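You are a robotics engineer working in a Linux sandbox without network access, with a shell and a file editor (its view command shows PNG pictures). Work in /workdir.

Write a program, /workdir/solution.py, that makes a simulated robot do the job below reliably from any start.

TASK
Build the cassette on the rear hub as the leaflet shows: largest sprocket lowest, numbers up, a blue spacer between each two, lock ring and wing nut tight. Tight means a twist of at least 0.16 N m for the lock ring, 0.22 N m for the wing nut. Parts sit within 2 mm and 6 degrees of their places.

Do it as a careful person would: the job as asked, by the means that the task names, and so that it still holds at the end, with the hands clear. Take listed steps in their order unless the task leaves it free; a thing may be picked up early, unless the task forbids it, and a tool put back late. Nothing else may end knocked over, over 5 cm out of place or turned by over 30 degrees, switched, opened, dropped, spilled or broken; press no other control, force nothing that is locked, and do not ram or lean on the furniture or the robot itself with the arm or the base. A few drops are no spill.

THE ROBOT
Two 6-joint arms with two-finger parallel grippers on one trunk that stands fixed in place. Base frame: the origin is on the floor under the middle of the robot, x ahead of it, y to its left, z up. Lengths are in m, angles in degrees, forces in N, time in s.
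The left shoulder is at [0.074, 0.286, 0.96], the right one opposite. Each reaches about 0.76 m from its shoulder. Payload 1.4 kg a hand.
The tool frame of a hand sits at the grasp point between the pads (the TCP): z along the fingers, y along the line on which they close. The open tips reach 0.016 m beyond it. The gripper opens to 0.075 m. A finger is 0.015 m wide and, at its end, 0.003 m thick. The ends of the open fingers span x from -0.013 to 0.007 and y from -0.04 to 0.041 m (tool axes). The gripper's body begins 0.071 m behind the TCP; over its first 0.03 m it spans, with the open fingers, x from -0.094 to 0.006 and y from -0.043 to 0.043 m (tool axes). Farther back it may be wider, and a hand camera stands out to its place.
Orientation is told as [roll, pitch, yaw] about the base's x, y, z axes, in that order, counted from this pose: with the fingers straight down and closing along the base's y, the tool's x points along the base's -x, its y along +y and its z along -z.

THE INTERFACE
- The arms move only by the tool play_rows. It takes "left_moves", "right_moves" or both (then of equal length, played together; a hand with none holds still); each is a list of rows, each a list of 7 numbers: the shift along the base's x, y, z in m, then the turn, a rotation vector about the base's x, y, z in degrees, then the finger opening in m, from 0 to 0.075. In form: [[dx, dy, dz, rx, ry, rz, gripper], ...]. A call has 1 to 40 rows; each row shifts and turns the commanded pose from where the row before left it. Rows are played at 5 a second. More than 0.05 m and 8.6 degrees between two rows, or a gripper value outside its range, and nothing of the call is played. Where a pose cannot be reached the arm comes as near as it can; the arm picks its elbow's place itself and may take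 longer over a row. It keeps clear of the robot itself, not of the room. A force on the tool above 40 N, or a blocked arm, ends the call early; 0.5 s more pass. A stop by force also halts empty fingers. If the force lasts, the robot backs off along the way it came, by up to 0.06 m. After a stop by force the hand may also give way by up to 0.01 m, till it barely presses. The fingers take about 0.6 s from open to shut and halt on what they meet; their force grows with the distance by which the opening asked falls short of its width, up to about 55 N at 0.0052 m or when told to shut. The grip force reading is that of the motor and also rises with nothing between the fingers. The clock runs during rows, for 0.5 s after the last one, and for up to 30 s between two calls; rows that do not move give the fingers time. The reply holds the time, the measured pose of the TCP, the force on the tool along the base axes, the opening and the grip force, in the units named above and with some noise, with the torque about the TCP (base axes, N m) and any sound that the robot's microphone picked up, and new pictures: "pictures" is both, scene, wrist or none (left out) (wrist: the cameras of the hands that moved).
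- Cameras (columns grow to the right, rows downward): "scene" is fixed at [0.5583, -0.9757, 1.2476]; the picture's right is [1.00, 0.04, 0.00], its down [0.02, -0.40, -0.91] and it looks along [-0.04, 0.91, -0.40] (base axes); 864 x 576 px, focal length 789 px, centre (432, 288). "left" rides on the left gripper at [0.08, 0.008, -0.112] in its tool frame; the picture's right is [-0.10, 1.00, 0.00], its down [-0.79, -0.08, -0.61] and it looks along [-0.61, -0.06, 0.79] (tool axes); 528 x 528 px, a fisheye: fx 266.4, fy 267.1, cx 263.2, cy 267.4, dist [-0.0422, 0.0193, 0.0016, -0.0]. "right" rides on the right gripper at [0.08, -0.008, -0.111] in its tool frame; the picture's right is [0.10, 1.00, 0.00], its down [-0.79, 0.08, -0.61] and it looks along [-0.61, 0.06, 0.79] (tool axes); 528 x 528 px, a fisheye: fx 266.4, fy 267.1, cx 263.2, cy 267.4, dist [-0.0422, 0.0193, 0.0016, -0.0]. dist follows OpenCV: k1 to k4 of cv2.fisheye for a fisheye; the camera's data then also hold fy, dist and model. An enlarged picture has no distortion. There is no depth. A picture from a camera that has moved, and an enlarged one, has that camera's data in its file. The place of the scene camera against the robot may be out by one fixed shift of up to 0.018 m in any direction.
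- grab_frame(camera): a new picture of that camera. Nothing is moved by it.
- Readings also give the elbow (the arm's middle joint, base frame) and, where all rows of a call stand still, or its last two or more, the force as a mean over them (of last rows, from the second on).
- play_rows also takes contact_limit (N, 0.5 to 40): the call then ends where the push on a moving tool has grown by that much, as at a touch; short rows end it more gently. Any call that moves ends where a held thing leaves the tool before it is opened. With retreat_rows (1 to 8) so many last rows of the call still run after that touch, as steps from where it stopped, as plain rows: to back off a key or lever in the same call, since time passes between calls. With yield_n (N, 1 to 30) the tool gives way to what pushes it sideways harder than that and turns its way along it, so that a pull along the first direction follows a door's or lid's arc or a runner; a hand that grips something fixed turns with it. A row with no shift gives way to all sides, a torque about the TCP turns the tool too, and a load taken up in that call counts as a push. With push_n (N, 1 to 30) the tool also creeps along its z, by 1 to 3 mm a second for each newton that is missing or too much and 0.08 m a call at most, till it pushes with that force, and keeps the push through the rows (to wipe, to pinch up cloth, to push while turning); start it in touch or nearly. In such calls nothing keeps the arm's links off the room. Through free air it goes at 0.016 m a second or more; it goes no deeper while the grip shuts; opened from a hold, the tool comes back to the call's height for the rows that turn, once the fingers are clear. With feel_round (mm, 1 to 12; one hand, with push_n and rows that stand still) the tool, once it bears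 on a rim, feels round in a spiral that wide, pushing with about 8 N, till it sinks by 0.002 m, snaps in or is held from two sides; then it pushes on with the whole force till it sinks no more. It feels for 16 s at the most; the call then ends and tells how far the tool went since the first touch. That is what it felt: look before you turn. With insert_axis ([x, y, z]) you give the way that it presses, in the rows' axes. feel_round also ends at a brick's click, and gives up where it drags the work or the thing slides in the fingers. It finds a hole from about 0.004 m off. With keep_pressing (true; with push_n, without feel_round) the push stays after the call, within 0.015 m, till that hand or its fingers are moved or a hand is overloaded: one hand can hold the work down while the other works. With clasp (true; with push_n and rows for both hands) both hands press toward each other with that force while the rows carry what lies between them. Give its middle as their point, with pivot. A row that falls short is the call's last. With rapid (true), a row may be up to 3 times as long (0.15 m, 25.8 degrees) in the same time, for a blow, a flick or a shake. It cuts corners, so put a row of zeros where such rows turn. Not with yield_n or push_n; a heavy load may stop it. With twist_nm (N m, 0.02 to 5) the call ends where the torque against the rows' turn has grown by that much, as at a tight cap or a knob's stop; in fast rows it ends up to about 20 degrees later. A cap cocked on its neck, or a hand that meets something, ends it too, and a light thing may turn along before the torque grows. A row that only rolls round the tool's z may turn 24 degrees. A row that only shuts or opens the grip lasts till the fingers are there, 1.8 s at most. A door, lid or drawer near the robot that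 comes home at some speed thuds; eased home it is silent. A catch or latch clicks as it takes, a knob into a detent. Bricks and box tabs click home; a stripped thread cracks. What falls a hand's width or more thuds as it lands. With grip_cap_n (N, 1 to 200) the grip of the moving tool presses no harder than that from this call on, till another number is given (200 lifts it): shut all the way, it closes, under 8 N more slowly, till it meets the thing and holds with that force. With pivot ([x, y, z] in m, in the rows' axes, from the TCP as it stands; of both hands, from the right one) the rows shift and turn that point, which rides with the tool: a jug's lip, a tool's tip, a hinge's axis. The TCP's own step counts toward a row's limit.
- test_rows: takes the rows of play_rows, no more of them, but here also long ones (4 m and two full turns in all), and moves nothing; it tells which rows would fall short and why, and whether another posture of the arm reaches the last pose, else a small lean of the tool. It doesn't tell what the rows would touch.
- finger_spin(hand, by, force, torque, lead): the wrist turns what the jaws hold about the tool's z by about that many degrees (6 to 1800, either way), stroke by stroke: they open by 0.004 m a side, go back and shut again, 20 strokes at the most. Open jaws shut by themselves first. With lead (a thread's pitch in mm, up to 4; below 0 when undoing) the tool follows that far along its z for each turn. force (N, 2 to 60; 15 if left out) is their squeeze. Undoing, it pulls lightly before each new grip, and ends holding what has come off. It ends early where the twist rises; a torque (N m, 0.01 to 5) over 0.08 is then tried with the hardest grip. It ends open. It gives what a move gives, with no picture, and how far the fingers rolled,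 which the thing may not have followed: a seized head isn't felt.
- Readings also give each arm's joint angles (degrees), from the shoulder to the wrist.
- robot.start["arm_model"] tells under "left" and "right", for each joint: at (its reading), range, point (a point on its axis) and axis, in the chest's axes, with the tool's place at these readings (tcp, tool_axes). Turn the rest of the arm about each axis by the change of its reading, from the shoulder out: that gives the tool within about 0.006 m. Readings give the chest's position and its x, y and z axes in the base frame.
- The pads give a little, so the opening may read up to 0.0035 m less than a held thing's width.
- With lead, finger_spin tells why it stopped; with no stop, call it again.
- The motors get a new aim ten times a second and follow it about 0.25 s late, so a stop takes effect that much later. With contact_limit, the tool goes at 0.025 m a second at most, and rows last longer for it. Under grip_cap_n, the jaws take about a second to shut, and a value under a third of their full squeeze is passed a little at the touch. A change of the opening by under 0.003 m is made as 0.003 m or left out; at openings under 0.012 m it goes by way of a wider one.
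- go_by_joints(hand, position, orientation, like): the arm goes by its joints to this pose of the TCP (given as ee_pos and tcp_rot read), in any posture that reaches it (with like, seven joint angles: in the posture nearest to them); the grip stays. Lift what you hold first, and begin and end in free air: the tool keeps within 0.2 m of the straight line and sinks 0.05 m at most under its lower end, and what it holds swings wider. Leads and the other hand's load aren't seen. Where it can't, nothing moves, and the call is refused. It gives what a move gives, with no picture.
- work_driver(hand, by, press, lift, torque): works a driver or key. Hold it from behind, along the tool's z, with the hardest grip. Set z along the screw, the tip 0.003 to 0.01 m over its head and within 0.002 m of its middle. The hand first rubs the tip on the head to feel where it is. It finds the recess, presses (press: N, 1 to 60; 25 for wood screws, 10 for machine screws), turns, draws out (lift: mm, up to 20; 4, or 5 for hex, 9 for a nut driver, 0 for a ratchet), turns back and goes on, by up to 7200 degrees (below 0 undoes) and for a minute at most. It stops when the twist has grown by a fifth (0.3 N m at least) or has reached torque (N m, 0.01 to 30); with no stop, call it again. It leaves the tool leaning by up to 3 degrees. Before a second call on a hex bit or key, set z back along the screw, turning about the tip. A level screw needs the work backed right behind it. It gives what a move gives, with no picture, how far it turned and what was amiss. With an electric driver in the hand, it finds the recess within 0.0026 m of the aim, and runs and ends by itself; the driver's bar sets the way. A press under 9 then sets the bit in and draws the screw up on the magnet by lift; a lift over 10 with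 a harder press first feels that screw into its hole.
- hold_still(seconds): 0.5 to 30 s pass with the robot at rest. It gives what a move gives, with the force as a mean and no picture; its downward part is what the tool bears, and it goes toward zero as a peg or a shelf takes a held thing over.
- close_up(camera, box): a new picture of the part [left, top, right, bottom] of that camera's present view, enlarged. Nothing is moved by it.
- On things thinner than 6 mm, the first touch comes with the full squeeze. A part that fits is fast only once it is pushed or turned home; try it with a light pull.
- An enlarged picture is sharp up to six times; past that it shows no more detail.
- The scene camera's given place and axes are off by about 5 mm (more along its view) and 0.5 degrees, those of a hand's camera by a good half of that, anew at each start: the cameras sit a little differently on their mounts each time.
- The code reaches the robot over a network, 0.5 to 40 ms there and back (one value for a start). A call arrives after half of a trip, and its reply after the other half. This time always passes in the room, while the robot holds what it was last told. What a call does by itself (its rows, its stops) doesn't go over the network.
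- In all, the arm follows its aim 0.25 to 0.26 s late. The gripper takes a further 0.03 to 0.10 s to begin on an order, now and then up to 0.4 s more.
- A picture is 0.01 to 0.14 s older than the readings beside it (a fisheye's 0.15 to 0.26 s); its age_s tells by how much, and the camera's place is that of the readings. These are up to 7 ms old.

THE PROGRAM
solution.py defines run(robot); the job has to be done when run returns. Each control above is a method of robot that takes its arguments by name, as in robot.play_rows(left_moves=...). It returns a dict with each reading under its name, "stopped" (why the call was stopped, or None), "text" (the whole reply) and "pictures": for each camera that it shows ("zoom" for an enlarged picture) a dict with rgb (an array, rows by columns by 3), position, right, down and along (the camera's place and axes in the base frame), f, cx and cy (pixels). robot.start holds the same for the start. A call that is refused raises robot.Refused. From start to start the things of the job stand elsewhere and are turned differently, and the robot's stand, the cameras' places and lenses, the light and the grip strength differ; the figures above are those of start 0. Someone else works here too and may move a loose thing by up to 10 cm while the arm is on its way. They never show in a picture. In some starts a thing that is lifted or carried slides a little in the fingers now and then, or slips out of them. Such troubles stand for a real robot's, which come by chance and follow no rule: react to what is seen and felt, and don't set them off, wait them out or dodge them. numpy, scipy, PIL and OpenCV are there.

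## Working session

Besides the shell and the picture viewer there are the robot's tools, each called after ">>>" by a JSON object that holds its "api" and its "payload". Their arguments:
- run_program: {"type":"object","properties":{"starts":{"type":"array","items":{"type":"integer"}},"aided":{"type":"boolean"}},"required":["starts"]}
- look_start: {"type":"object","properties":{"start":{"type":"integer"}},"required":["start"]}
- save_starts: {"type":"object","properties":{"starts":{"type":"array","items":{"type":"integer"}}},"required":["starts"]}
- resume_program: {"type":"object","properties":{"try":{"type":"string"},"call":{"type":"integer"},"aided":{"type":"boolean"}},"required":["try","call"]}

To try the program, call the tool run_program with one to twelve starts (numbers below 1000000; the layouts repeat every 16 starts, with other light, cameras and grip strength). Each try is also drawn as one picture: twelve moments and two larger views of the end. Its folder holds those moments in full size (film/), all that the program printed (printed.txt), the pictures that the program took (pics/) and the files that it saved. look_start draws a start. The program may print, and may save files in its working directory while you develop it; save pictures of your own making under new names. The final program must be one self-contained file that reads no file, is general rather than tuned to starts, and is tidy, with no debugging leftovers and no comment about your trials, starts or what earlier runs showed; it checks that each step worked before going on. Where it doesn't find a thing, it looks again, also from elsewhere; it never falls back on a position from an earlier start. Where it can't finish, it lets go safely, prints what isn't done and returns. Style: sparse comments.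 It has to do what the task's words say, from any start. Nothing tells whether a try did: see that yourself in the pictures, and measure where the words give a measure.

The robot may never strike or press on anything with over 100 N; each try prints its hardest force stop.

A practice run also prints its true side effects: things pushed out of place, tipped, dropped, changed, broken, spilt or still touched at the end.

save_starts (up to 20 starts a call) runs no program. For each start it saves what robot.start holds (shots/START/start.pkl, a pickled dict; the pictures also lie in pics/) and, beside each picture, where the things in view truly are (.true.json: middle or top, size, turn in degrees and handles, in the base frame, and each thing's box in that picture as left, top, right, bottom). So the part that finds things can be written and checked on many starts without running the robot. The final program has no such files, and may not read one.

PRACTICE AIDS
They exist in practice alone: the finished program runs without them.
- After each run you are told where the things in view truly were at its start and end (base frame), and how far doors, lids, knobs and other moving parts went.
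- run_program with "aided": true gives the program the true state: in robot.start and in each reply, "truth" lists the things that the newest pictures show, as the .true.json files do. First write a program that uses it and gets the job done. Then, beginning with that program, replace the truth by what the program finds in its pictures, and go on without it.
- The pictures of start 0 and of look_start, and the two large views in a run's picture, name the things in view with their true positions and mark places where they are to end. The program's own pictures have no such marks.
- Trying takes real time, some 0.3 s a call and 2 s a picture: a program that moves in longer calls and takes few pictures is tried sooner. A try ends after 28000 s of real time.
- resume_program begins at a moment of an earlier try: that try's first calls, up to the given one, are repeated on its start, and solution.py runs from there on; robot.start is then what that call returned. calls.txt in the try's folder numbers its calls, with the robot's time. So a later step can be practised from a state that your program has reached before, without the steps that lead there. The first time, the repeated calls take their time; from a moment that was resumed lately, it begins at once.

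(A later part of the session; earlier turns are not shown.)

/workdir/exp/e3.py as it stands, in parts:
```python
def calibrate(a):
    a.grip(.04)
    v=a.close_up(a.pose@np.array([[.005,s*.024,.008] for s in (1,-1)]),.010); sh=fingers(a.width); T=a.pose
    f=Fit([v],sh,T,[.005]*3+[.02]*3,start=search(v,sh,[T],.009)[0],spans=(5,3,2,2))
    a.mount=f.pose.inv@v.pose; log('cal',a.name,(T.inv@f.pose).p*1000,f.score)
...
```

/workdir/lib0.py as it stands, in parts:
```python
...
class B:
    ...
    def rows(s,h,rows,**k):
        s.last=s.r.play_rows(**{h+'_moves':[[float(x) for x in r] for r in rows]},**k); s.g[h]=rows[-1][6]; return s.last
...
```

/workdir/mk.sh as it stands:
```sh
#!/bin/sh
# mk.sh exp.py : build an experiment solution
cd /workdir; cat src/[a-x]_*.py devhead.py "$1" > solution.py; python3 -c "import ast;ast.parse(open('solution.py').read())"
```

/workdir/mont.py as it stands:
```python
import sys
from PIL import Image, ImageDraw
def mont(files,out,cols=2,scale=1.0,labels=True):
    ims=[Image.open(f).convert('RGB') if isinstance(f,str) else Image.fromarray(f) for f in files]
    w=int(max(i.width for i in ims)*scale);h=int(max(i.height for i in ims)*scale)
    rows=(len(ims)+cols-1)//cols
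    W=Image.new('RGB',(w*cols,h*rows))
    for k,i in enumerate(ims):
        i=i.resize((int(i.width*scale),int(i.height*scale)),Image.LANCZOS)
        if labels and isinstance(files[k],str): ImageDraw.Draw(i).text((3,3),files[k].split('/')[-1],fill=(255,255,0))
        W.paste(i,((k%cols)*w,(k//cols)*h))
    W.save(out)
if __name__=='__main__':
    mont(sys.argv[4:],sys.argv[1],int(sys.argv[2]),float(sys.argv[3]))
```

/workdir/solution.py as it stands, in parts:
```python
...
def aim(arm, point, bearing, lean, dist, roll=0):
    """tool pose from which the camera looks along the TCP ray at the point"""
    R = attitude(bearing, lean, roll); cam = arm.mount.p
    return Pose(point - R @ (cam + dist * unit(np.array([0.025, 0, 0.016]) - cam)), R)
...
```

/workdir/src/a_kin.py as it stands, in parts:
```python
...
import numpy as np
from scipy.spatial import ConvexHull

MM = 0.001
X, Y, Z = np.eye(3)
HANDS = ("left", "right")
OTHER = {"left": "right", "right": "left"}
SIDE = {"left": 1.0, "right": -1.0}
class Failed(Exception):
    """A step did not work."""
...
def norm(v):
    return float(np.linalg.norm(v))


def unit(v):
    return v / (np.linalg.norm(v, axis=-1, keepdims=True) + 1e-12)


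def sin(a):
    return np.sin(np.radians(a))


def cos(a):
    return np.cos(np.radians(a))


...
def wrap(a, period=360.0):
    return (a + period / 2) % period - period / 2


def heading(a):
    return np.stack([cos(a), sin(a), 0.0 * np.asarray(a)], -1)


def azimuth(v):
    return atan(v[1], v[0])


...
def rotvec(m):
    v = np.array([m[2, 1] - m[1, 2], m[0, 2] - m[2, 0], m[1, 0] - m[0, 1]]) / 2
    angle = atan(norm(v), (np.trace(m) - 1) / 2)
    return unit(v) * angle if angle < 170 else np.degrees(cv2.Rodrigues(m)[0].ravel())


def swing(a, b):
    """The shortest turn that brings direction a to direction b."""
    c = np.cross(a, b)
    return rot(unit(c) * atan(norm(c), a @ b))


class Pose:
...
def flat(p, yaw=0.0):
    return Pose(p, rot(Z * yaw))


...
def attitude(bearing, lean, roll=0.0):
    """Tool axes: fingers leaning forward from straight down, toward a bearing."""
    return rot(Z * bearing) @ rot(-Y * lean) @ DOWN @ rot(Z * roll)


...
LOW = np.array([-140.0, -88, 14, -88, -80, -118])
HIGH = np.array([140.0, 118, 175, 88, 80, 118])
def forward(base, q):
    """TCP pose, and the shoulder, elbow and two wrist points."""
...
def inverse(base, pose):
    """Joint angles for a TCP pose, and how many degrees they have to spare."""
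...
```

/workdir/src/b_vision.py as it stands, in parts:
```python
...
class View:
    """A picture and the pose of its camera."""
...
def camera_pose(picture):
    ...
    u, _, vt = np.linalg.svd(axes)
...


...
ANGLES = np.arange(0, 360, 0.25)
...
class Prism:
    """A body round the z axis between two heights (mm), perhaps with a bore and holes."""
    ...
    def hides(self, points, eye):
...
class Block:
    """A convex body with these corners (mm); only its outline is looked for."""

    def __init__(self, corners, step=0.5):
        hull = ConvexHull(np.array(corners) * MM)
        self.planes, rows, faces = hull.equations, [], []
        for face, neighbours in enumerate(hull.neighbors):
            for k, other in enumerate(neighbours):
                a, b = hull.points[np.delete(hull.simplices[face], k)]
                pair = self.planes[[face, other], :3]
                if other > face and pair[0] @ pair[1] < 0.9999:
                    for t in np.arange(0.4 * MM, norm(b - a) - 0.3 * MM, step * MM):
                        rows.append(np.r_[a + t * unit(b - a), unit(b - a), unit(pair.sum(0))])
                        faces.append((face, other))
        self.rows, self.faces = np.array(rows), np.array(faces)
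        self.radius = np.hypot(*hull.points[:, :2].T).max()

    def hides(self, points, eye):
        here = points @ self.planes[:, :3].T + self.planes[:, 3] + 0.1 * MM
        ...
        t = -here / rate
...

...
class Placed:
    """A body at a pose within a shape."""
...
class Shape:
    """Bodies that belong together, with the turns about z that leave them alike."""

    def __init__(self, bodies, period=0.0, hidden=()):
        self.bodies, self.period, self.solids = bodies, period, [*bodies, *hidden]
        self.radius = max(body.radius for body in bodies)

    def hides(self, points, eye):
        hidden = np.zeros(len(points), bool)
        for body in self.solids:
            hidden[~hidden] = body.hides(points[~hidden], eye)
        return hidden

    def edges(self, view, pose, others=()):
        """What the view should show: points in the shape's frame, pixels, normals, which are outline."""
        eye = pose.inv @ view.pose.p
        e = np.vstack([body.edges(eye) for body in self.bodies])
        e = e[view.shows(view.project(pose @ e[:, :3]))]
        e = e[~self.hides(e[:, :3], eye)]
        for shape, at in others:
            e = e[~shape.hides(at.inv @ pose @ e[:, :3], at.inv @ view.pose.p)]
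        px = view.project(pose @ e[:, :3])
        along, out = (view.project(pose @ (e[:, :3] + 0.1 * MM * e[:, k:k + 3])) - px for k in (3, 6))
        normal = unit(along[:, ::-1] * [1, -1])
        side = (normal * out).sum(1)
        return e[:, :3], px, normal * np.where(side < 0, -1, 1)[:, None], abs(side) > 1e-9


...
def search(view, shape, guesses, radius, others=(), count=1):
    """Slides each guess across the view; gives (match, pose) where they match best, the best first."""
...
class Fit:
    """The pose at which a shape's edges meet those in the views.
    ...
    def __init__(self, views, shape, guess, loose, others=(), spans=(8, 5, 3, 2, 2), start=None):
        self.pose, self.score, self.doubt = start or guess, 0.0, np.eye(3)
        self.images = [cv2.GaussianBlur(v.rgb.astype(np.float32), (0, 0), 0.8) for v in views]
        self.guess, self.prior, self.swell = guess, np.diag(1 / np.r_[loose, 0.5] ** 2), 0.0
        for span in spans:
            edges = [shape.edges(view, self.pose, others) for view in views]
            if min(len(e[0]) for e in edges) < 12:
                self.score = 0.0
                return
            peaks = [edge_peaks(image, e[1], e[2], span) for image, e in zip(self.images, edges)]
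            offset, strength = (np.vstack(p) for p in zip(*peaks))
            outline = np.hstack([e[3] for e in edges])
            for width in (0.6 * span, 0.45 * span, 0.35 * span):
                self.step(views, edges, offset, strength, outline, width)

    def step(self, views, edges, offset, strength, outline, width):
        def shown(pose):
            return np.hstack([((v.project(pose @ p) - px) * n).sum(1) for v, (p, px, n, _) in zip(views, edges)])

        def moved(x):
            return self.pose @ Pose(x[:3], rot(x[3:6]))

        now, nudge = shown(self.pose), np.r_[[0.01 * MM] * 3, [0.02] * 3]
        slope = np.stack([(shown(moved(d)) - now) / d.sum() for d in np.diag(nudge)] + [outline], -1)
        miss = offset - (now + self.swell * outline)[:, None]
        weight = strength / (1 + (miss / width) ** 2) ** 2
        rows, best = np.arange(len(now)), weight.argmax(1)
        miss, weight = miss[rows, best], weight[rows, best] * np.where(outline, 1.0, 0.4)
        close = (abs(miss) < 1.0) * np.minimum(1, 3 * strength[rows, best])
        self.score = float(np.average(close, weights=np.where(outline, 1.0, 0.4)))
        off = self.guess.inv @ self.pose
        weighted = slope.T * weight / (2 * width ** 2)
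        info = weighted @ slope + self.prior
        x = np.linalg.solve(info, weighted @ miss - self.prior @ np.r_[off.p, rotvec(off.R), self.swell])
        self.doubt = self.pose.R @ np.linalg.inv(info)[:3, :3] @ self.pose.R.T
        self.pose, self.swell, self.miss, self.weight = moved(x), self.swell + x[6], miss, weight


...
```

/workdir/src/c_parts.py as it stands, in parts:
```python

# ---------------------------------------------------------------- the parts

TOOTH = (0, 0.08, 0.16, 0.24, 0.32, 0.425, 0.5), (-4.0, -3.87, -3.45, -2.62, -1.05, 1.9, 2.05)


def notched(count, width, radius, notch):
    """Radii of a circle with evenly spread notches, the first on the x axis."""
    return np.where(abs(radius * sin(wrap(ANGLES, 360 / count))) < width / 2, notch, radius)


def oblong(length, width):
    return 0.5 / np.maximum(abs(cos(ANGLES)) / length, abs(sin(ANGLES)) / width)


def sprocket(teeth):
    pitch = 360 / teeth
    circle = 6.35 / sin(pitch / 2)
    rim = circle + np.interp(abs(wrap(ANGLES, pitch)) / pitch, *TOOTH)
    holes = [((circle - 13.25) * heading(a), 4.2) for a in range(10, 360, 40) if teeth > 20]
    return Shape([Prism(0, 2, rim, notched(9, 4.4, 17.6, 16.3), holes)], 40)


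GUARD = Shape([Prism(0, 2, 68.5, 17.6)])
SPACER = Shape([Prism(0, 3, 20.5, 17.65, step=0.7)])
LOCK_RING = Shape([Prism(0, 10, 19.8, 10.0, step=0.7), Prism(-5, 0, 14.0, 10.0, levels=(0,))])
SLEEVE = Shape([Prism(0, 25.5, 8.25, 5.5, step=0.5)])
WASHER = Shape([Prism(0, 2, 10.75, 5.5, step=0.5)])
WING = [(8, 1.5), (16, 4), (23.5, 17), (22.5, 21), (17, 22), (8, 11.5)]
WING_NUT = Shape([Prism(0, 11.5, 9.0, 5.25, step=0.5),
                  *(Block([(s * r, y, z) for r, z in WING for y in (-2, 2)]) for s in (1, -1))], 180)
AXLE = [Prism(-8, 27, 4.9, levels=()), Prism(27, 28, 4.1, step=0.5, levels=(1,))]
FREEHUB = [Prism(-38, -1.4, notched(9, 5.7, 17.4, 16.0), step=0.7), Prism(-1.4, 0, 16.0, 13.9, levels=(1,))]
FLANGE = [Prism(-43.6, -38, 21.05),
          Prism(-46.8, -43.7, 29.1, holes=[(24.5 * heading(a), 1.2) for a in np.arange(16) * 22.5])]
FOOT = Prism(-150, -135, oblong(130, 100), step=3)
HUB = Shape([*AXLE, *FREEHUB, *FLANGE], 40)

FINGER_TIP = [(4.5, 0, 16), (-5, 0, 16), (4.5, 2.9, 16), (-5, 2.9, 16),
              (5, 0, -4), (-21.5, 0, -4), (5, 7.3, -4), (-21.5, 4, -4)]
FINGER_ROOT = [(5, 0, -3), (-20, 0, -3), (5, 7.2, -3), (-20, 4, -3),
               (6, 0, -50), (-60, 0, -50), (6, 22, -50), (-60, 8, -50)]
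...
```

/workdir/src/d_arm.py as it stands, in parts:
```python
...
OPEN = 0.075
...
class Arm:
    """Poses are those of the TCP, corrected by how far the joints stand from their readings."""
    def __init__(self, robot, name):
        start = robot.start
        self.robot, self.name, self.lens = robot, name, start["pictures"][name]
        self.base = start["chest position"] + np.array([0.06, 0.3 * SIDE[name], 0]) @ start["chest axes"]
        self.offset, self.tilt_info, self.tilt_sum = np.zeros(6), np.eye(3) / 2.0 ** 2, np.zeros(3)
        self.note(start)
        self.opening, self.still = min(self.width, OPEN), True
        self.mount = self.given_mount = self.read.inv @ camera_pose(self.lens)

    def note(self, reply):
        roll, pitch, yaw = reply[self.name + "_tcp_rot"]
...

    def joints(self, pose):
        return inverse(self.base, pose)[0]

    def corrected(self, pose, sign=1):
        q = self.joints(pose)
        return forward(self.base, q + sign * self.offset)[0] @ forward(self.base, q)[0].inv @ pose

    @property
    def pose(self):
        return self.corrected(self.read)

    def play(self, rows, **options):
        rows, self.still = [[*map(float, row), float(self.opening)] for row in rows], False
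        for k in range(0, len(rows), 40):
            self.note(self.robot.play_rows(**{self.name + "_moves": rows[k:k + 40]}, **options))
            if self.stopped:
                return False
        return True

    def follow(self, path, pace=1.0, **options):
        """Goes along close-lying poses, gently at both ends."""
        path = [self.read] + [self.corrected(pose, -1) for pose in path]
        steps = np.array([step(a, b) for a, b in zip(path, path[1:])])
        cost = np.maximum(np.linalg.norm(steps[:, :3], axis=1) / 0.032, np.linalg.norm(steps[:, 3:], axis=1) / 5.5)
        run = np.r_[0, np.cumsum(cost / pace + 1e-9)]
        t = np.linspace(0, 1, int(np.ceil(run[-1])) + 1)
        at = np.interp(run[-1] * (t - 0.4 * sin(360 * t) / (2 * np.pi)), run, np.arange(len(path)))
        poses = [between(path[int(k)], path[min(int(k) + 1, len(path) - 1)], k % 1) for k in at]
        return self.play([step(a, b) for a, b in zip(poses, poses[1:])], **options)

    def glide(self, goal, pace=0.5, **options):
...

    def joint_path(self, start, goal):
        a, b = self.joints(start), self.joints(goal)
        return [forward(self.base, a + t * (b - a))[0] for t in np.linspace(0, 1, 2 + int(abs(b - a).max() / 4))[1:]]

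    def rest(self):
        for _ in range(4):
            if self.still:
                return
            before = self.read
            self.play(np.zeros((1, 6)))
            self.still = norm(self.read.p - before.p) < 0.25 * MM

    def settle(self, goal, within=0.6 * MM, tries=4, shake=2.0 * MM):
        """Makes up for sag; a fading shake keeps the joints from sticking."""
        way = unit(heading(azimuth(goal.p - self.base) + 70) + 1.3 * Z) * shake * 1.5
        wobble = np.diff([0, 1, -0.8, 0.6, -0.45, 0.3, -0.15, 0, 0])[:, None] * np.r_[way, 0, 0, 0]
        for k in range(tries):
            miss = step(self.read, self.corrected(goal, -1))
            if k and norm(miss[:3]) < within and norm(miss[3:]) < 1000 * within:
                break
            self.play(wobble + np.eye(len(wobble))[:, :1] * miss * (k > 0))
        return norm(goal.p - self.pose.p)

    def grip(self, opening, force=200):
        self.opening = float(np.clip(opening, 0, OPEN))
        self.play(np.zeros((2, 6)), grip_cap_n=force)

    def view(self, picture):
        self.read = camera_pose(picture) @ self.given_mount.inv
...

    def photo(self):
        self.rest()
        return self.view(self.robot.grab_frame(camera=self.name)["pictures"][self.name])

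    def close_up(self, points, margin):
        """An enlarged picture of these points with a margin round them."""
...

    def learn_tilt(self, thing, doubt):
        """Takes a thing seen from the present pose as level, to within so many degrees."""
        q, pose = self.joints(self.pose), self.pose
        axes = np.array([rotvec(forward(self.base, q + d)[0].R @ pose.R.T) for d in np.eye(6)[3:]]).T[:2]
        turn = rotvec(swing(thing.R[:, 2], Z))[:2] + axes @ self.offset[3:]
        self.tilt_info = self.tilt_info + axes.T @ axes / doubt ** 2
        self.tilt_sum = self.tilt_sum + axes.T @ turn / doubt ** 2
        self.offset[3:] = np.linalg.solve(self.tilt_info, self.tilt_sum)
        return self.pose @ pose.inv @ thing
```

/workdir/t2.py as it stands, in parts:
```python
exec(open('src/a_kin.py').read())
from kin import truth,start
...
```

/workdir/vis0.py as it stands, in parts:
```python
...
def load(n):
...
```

```bash
cd /workdir && python3 - <<'E'
s=open('src/b_vision.py').read()
s=s.replace('''    def __init__(self, corners, step=0.5):
        hull = ConvexHull(np.array(corners) * MM)
        self.planes, rows, faces = hull.equations, [], []
''','''    def __init__(self, corners, step=0.5):
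        hull = ConvexHull(np.array(list(corners)) * MM)
        self.planes, rows, faces = hull.equations, [], []
''')
s=s.replace('''        self.radius = np.hypot(*hull.points[:, :2].T).max()
''','''        self.radius = np.hypot(*hull.points[:, :2].T).max()
        self.points = np.vstack([hull.points, self.rows[::round(12 / step), :3]])
''')
s=s.replace('''    """Bodies that belong together, with the turns about z that leave them alike."""

    def __init__(self, bodies, period=0.0, hidden=()):
        self.bodies, self.period, self.solids = bodies, period, [*bodies, *hidden]
''','''    """Bodies that belong together; the hidden ones only block the view."""

    def __init__(self, bodies, hidden=()):
        self.bodies, self.solids = bodies, [*bodies, *hidden]
''')
s=s.replace('''        self.pose, self.swell, self.miss, self.weight = moved(x), self.swell + x[6], miss, weight''','''        self.pose, self.swell, self.match = moved(x), self.swell + x[6], weight.mean()''')
s=s.replace("self.pose, self.score, self.doubt = start or guess, 0.0, np.eye(3)","self.pose, self.score, self.match, self.doubt = start or guess, 0.0, 0.0, np.eye(3)")
open('src/b_vision.py','w').write(s)

open('src/c_parts.py','w').write('''

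# ---------------------------------------------------------------- the parts

TOOTH = (0, 0.08, 0.16, 0.24, 0.32, 0.425, 0.5), (-4.0, -3.87, -3.45, -2.62, -1.05, 1.9, 2.05)
SPLINE = 40.0


def notched(count, width, radius, notch):
    """Radii of a circle with evenly spread notches, the first on the x axis."""
    return np.where(abs(radius * sin(wrap(ANGLES, 360 / count))) < width / 2, notch, radius)


def oblong(length, width):
    return 0.5 / np.maximum(abs(cos(ANGLES)) / length, abs(sin(ANGLES)) / width)


class Part:
    """Its frame lies in the middle of its underside.

    seat: its height on the hub (mm), from the top of the freehub.
    period: the turn after which its outline repeats, 0 if it is round.
    """

    def __init__(self, name, bodies, seat, period=0.0):
        self.name, self.shape, self.seat, self.period = name, Shape(bodies), seat * MM, period
        self.radius, self.height = bodies[0].radius, bodies[0].high
        self.outline, self.pose = self.shape, None

    def turns(self, doubt=180.0):
        """Turns to try when its own is known to within so many degrees."""
        half = min(doubt, self.period / 2)
        count = int(np.radians(half) * self.shape.radius / (1.4 * MM) + 0.5)
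        return np.arange(-count, count + 1) * half / (count + 0.5)


class Sprocket(Part):
    def __init__(self, teeth, seat):
        pitch = 360 / teeth
        circle = 6.35 / sin(pitch / 2)
        rim = circle + np.interp(abs(wrap(ANGLES, pitch)) / pitch, *TOOTH)
        holes = [((circle - 13.25) * heading(a), 4.2) for a in range(10, 360, 40) if teeth > 20]
        super().__init__(f"{teeth}-tooth sprocket", [Prism(0, 2, rim, notched(9, 4.4, 17.6, 16.3), holes)], seat, pitch)
        self.teeth, self.outline = teeth, Shape([Prism(0, 2, rim, 17.3)])


def all_parts():
    parts = [Part("spoke guard", [Prism(0, 2, 68.5, 17.6)], -38)]
    for k, teeth in enumerate((32, 28, 24, 21, 18, 16, 14, 12)):
        if k:
            parts.append(Part("spacer", [Prism(0, 3, 20.5, 17.65, step=0.7)], 5 * k - 39))
        parts.append(Sprocket(teeth, 5 * k - 36))
    knurl = 19.5 + 0.45 * cos(30 * ANGLES)
    wing = [(7.7, 2.3), (21, 9.3), (23.5, 19.5), (21.5, 22), (14.5, 22), (7.7, 11.5)]
    wings = [Block((s * r, y, z) for r, z in wing for y in (-2, 2)) for s in (1, -1)]
    return parts + [
        Part("lock ring", [Prism(0, 8.6, knurl, 10.0, step=0.7), Prism(-3.8, 0, 14.0, 10.0, levels=(0,))], 1, 12),
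        Part("sleeve", [Prism(0, 25.5, 8.25, 5.5, step=0.5)], -12),
        Part("washer", [Prism(0, 2, 10.75, 5.3, step=0.5)], 13.5),
        Part("wing nut", [Prism(0, 11.5, 9.0, 5.25, step=0.5), *wings], 15.5, 180)]


AXLE_TOP, HUB_HEIGHT = 0.028, 0.15
AXLE = [Prism(-8, 27, 4.9, levels=()), Prism(27, 28, 4.1, step=0.5, levels=(1,))]
FREEHUB = [Prism(-38, -1.4, notched(9, 5.7, 17.4, 16.0), step=0.7), Prism(-1.4, 0, 16.0, 13.9, levels=(1,))]
FLANGE = [Prism(-43.6, -38, 21.05),
          Prism(-46.8, -43.7, 29.1, holes=[(24.5 * heading(a), 1.2) for a in np.arange(16) * 22.5])]
FOOT = Prism(-150, -135, oblong(130, 100), step=3)
HUB = Shape([*AXLE, *FREEHUB, *FLANGE])


# ---------------------------------------------------------------- the hand, in tool axes

TIP = [(4.5, 0, 16), (-5, 0, 16), (4.5, 2.9, 16), (-5, 2.9, 16), (5, 0, -4), (-21.5, 0, -4), (5, 7.3, -4), (-21.5, 4, -4)]
ROOT = [(5, 0, -3), (-20, 0, -3), (5, 7.2, -3), (-20, 4, -3), (6, 0, -66), (-74, 0, -66), (6, 25, -66), (-74, 10, -66)]
TIPS, ROOTS = ({s: Block(np.array(corners) * [1, s, 1], 0.3) for s in (1, -1)} for corners in (TIP, ROOT))
PALM = [Block(itertools.product((-94, 6), (-43, 43), (-101, -60)), 3),
        Block([(-44 + 32 * cos(a), 32 * sin(a), z) for a in range(0, 360, 45) for z in (-200, -101)], 3)]
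CAMERA = [Block(itertools.product((76, 100), (-14, 14), (-136, -109)), 3),
          Block(itertools.product((-12, 76), (-5, 5), (-130, -120)), 3)]
CORNER = np.array([6.8, 0.0, 16.2]) * MM


def hand_shape(width):
    tips, roots = ([Placed(blocks[s], Pose(Y * s * width / 2)) for s in (1, -1)] for blocks in (TIPS, ROOTS))
    return Shape(tips, roots + PALM)


def hand_points(width):
    fingers = [blocks[s].points + Y * s * width / 2 for blocks in (TIPS, ROOTS) for s in (1, -1)]
    return np.vstack(fingers + [block.points for block in PALM + CAMERA])
''')

s=open('src/d_arm.py').read()
s=s.replace('''        self.opening, self.still = min(self.width, OPEN), True
''','''        self.opening, self.still, self.aim, self.load = min(self.width, OPEN), True, self.read, np.zeros((0, 3))
''')
s=s.replace('''            if self.stopped:
                return False
''','''            if self.stopped:
                self.aim = self.read
                return False
''')
s=s.replace('''        path = [self.read] + [self.corrected(pose, -1) for pose in path]
''','''        path = [self.aim] + [self.corrected(pose, -1) for pose in path]
        self.aim = path[-1]
''')
a=s.index('    def joint_path');b=s.index('    def rest(')
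s=s[:a]+s[b:]
s=s.replace('''    def play(self''','''    @property
    def target(self):
        """Where it was last sent: where it would be if nothing held it back."""
        return self.corrected(self.aim)

    def play(self''')
a=s.index('    def settle(');b=s.index('    def grip(')
s=s[:a]+'''    def settle(self, goal, within=0.6 * MM, tries=4, shake=2.0 * MM):
        """Makes up for sag; a fading shake keeps the joints from sticking."""
        way = unit(heading(azimuth(goal.p - self.base) + 70) + 1.3 * Z) * shake * 1.5
        wobble = np.diff([0, 1, -0.8, 0.6, -0.45, 0.3, -0.15, 0, 0])[:, None] * np.r_[way, 0, 0, 0]
        if norm(goal.p - self.target.p) > 5 * MM or norm(step(self.target, goal)[3:]) > 3:
            self.glide(goal)
        before, self.aim = self.aim, self.corrected(goal, -1)
        for k in range(tries):
            miss = step(self.read if k else before, self.aim)
            if k and norm(miss[:3]) < within and norm(miss[3:]) < 1000 * within:
                break
            if norm(miss[:3]) > 0.03 or norm(miss[3:]) > 8:
                raise Failed(f"the {self.name} arm is held up")
            self.play(wobble + np.eye(len(wobble))[:, :1] * miss)

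'''+s[b:]
s=s.replace('''    def photo(self):
        self.rest()
        return self.view(self.robot.grab_frame(camera=self.name)["pictures"][self.name])

''','')
s=s.replace('''    def learn_tilt(''','''    def blind(self):
        """What its hand hides."""
        return hand_shape(self.width), self.pose

    def learn_tilt(''')
open('src/d_arm.py','w').write(s)

open('src/e_room.py','w').write('''

# ---------------------------------------------------------------- keeping clear

PLATFORM_FRONT, PLATFORM_TOP = 0.165, 0.89


def arm_balls(base, q, opening, load=np.zeros((0, 3))):
    """Rows of x, y, z and radius that stand for the hand, its load and the arm's links."""
    pose, (_, elbow, bend, wrist) = forward(base, q)
    points = pose @ np.vstack([hand_points(opening), load])
    drum = wrist + 0.06 * np.cross(unit(wrist - bend), heading(q[0] + 90))
    links = np.vstack([np.linspace(elbow, bend, 7), wrist, drum])
    return np.vstack([np.c_[points, np.zeros(len(points))], np.c_[links, np.full(len(links), 0.042)]])


def balls_of(arm):
    return arm_balls(arm.base, arm.joints(arm.pose), arm.width, arm.load)


class Room:
    """What an arm must not meet: the table, the robot's platform, upright posts and balls."""

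    def __init__(self, table, posts, balls):
        self.table, self.posts, self.balls = table, np.reshape(posts, (-1, 5)), balls

    def gap(self, balls):
        p, r = balls[:, :3], balls[:, 3]
        gap = np.minimum(p[:, 2] - self.table, np.maximum(p[:, 0] - PLATFORM_FRONT, p[:, 2] - PLATFORM_TOP))
        if len(self.posts):
            radius, low, high = self.posts[:, 2:].T
            out = cdist(p[:, :2], self.posts[:, :2]) - radius
            gap = np.minimum(gap, np.maximum(out, np.maximum(low - p[:, 2:], p[:, 2:] - high)).min(1))
        if len(self.balls):
            gap = np.minimum(gap, (cdist(p, self.balls[:, :3]) - self.balls[:, 3]).min(1) - 0.015)
        return (gap - r).min()

    def fits(self, arm, pose, opening):
        """Degrees that the joints have to spare at a pose, and the gap left there."""
        q, spare = inverse(arm.base, pose)
        return spare, self.gap(arm_balls(arm.base, q, opening, arm.load)) if spare > 0 else -1.0

    def route(self, arm, goal, margin=0.025):
        """A clear way to the goal by the joints, bowed up and back as far as need be, or None."""
        a, b = arm.joints(arm.target), arm.joints(goal)
        ends = [self.gap(arm_balls(arm.base, q, arm.width, arm.load)) for q in (a, b)]
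        if ends[1] < 0:
            return None
        for lift, fold in ((0, 0), (8, 0), (8, 8), (16, 0), (16, 16), (28, 10), (28, 28), (45, 20), (45, 45)):
            t = np.linspace(0, 1, 3 + int(abs(b - a).max() + 2 * lift) // 4)[1:, None]
            bow = (1 - abs(2 * t - 1) ** 3) * [0, -lift - fold / 2, fold, lift - fold / 2, 0, 0]
            way = np.clip(a + t * (b - a) + bow, np.minimum(LOW + 3, b), np.maximum(HIGH - 3, b))
            poses = [forward(arm.base, q)[0] for q in way]
            needs = (min(margin, ends[0] + 0.15 * norm(pose.p - arm.target.p) - 0.003,
                         ends[1] + 0.15 * norm(pose.p - goal.p) - 0.003) for pose in poses)
            if all(self.gap(arm_balls(arm.base, q, arm.width, arm.load)) > need for q, need in zip(way, needs)):
                return poses
        return None


def lookouts(arm, point, distances, elevations, turns, dips):
    """Poses from which the camera sees a point; dip is how far off the fingers' direction."""
    bearing = azimuth(point - arm.base)
    for distance, elevation, turn, dip in itertools.product(distances, elevations, turns, dips):
        ray = heading(bearing + turn) * cos(elevation) - Z * sin(elevation)
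        R = attitude(bearing + turn, 90 - elevation - dip)
        yield Pose(point - distance * ray - R @ arm.mount.p, R)
''')
s=open('src/a_kin.py').read()
s=s.replace("from scipy.spatial import ConvexHull\n","from scipy.spatial import ConvexHull\nfrom scipy.spatial.distance import cdist\n")
open('src/a_kin.py','w').write(s)
E
cat > /tmp/f.py <<'E'
from dev import *
class A: pass
print(len(hand_points(.05)))
for name in HANDS:
    a=A(); a.base=np.array([.06,.3*SIDE[name],.96]); a.mount=Pose([.08,0,-.112]); a.load=np.zeros((0,3))
    room=Room(.74,[(.5,.1,.07,.74,.92)],np.zeros((0,4)))
    for x in (.31,.56):
        for y in (-.33,-.08,.17,.42):
            if y*SIDE[name]<0: continue
            out=[]
            for d in (.38,):
              for el in (75,70,65,60,55,50,45):
                for turn in (0,-20,20):
                    for p in lookouts(a,np.array([x,y,.762]),[d],[el],[turn],[15]):
                        s,g=room.fits(a,p,.075)
                        if s>5 and g>.03: out.append((el,turn,round(s),round(g,2)))
            print(name,x,y,out[:4])
t=time.time(); [room.fits(a,p,.05) for _ in range(100)]; print(time.time()-t)
E
python3 - < /tmp/f.py
```

```text
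450
left 0.31 0.17 [(70, 0, 9, np.float64(0.11)), (70, -20, 9, np.float64(0.11)), (70, 20, 9, np.float64(0.11)), (65, 0, 14, np.float64(0.1))]
left 0.31 0.42 [(70, 0, 9, np.float64(0.11)), (70, -20, 9, np.float64(0.11)), (70, 20, 9, np.float64(0.11)), (65, 0, 14, np.float64(0.1))]
left 0.56 0.17 [(60, 0, 9, np.float64(0.07)), (60, -20, 7, np.float64(0.07)), (60, 20, 7, np.float64(0.07)), (55, 0, 20, np.float64(0.06))]
left 0.56 0.42 [(60, 0, 10, np.float64(0.17)), (60, -20, 8, np.float64(0.19)), (60, 20, 8, np.float64(0.14)), (55, 0, 20, np.float64(0.16))]
right 0.31 -0.33 [(70, 0, 9, np.float64(0.11)), (70, -20, 8, np.float64(0.11)), (70, 20, 8, np.float64(0.11)), (65, 0, 12, np.float64(0.1))]
right 0.31 -0.08 [(70, 0, 8, np.float64(0.11)), (70, -20, 8, np.float64(0.11)), (70, 20, 8, np.float64(0.11)), (65, 0, 15, np.float64(0.1))]
right 0.56 -0.33 [(60, 0, 13, np.float64(0.19)), (60, -20, 11, np.float64(0.2)), (60, 20, 11, np.float64(0.19)), (55, 0, 23, np.float64(0.17))]
right 0.56 -0.08 [(55, 0, 14, np.float64(0.11)), (55, -20, 12, np.float64(0.08)), (55, 20, 12, np.float64(0.13)), (50, 0, 24, np.float64(0.12))]
0.029170751571655273
```

```bash
cd /workdir && cat > src/f_bench.py <<'E'


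# ---------------------------------------------------------------- the bench and what is on it

TABLE, STANDS = 0.74, 0.021
CELL = 0.25
CELLS = [np.array([x, y, TABLE + STANDS]) for y in (0.42, 0.17, -0.08, -0.33) for x in (0.31, 0.56)]


class Bench:
    def __init__(self, robot):
        self.arms = {name: Arm(robot, name) for name in HANDS}
        self.parts, self.built, self.hub = all_parts(), [], None

    @property
    def table(self):
        return TABLE if self.hub is None else self.hub.p[2] - HUB_HEIGHT

    def room(self, arm, without=None, alone=False):
        balls = np.zeros((0, 4)) if alone else balls_of(self.arms[OTHER[arm.name]])
        if self.hub is None:
            return Room(TABLE + HUB_HEIGHT + AXLE_TOP + 0.01, [], balls)
        x, y, z = self.hub.p
        posts = [(x, y, r * MM, z + low * MM, z + high * MM) for r, low, high in
                 ((5, 0, 28), (17.5, -38, 0), (30, -135, -38), (82, -150, -133))]
        for part in self.parts:
            if part.pose is not None and part is not without:
                points = part.pose @ part.hull
                middle = points.mean(0)
                reach = np.hypot(*(points - middle)[:, :2].T).max()
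                posts.append((*middle[:2], reach, points[:, 2].min(), points[:, 2].max()))
        return Room(self.table, posts, balls)

    def go(self, arm, goal):
        """Moves through free air; the other arm makes way if it has to."""
        arm.rest_aim()
        way = self.room(arm).route(arm, goal)
        if way is None:
            self.park(self.arms[OTHER[arm.name]])
            way = self.room(arm).route(arm, goal)
        if way is None or not arm.follow(way):
            raise Failed(f"the {arm.name} arm has no clear way")

    def park(self, arm):
        bearing = 35 * SIDE[arm.name]
        goal = Pose(arm.base + 0.28 * heading(bearing) + 0.08 * Z, attitude(bearing, 15))
        arm.rest_aim()
        way = self.room(arm).route(arm, goal) or self.room(arm).route(arm, goal, 0.005)
        if way is None or not arm.follow(way):
            raise Failed(f"the {arm.name} arm cannot make way")

    def look_down_on(self, point, again=0):
        arm = min(self.arms.values(), key=lambda arm: norm(point - arm.base))
        room = self.room(arm, alone=True)
        for pose in lookouts(arm, point, [0.38], range(70 - 10 * again, 30, -5), [(0, 25, -25)[again % 3]], [15]):
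            spare, gap = room.fits(arm, pose, OPEN)
            if spare > 6 and gap > 0.025:
                self.go(arm, pose)
                return arm
        return None
E
python3 - <<'E'
s=open('/workdir/src/d_arm.py').read()
s=s.replace('''    def rest(self):''','''    def rest_aim(self):
        if norm(self.read.p - self.aim.p) > 8 * MM:
            self.rest()
            self.aim = self.read

    def rest(self):''')
s=s.replace('''    def learn_tilt(''','''    def calibrate(self):
        """Finds out from the fingertips how the camera sits on the hand."""
        self.grip(0.04)
        view = self.close_up(self.pose @ np.array([[0.005, 0.024, 0.008], [0.005, -0.024, 0.008]]), 0.01)
        shape, pose = self.blind()
        start = search(view, shape, [pose], 0.009)[0][1]
        fit = Fit([view], shape, pose, [0.005] * 3 + [0.02] * 3, spans=(5, 3, 2, 2), start=start)
        if fit.score > self.mount_score:
            self.mount, self.mount_score = fit.pose.inv @ view.pose, fit.score
        self.grip(OPEN)

    def learn_tilt(''')
s=s.replace('''        self.mount = self.given_mount = self.read.inv @ camera_pose(self.lens)
''','''        self.mount = self.given_mount = self.read.inv @ camera_pose(self.lens)
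        self.mount_score = 0.3
''')
open('/workdir/src/d_arm.py','w').write(s)
s=open('/workdir/src/c_parts.py').read()
s=s.replace('''        self.outline, self.pose = self.shape, None
''','''        self.outline, self.pose = self.shape, None
        rim = heading(np.arange(0, 360, 30)) * self.radius
        self.hull = np.vstack([rim, rim + Z * self.height] + [b.points for b in bodies if isinstance(b, Block)])
''')
open('/workdir/src/c_parts.py','w').write(s)
E
cat > devhead.py <<'E'


# ---- dev helpers
import pickle, io, sys, base64, zlib, time, traceback
np.set_printoptions(precision=2, suppress=True, linewidth=200)
_log = open('log.txt', 'w'); _pics = {}; _keepalive = []
class Counting:
    def __init__(self, robot): self.__dict__.update(r=robot, n=0, clock=0, start=robot.start, Refused=robot.Refused, last=None)
    def __getattr__(self, name):
        f = getattr(self.r, name)
        def call(**k):
            self.n += 1; r = f(**k); self.clock = r.get('clock', self.clock); self.last = r
            for p in (r.get('pictures') or {}).values(): _pics[id(p['rgb'])] = (self.n, p['rgb'])
            for old in list(_pics)[:-12]: del _pics[old]
            if r.get('stopped'): log('   STOPPED', name, r['stopped'])
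            if 'ound' in r.get('text', '') and 'sound' in r.get('text', '').lower(): log('   SOUND', [l for l in r['text'].split('\n') if 'sound' in l.lower()])
            return r
        return call
ROBOT = None
def log(*a): print('[%d %.0fs]' % (ROBOT.n, ROBOT.clock) if ROBOT else '', *a, file=_log, flush=True)
def brief(p): return '%s yaw %.1f tilt %s' % (p.p * 1000, p.yaw, rotvec(swing(Z, p.R[:, 2]))[:2])
class Pk(pickle.Pickler):
    def persistent_id(self, o):
        if isinstance(o, type) and globals().get(o.__name__) is o: return ('cls', o.__name__)
        if isinstance(o, Counting): return ('robot', 0)
        if isinstance(o, np.ndarray) and o.ndim == 3 and o.dtype == np.uint8: return ('pic', _pics.get(id(o), (0,))[0])
_recf = open('rec.pkl', 'wb'); _rec = Pk(_recf)
def record(tag, **k):
    d = dict(tag=tag, n=ROBOT.n, **k); _rec.dump(d); _recf.flush()
_locate = locate
def locate(views, shape, guess, *a, **k):
    f = _locate(views, shape, guess, *a, **k)
    fr = sys._getframe(1); record('locate', where=fr.f_code.co_name + '<' + fr.f_back.f_code.co_name, views=[slim(v) for v in views], shape=shape, guess=guess, a=a, k=k, pose=f.pose, score=f.score)
    return f
def slim(v):
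    d = dict(v.__dict__); d['rgb'] = _pics.get(id(v.rgb), (0,))[0]; return d
def dev_start(robot):
    global ROBOT
    ROBOT = Counting(robot); return ROBOT
def true_pose(robot, name):
    t = [t for t in robot.start['truth'] if name in t['name']][0]
    return flat([*t['centre'][:2], t['foot_top_z'][0]], t['yaw'])
E
cat >> dev.py <<'E'
class Up(pickle.Unpickler):
    def persistent_load(self,k): return globals()[k[1]] if k[0]=='cls' else k[1]
def records(run):
    u=Up(open(run+'/rec.pkl','rb')); out=[]
    while True:
        try: out.append(u.load())
        except (EOFError,pickle.UnpicklingError): return out
def fat(run,d):
    v=View.__new__(View); v.__dict__.update(d); v.rgb=np.array(Image.open(glob.glob(f'{run}/pics/{d["rgb"]:03d}_*.png')[0]).convert('RGB')); return v
def brief(p): return '%s yaw %.1f tilt %s'%(p.p*1000,p.yaw,rotvec(swing(Z,p.R[:,2]))[:2])
E
cat > exp/e6.py <<'E'
def run(robot):
    robot=dev_start(robot); b=Bench(robot)
    for c in CELLS:
        arm=b.look_down_on(c)
        if arm is None: log('no lookout',c); continue
        if arm.mount_score<.5:
            arm.calibrate(); log('cal',arm.name,arm.mount_score,(arm.mount.p-arm.given_mount.p)*1000)
        v=arm.close_up(c+np.array([[s*.125,t*.125,0] for s in (1,-1) for t in (1,-1)]),.06)
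        record('cell',view=slim(v),cell=c,blind=arm.blind()); log('cell',c,v.pose.p,v.rgb.shape,v.focal)
E
./mk.sh exp/e6.py
```

```text
(no output)
```

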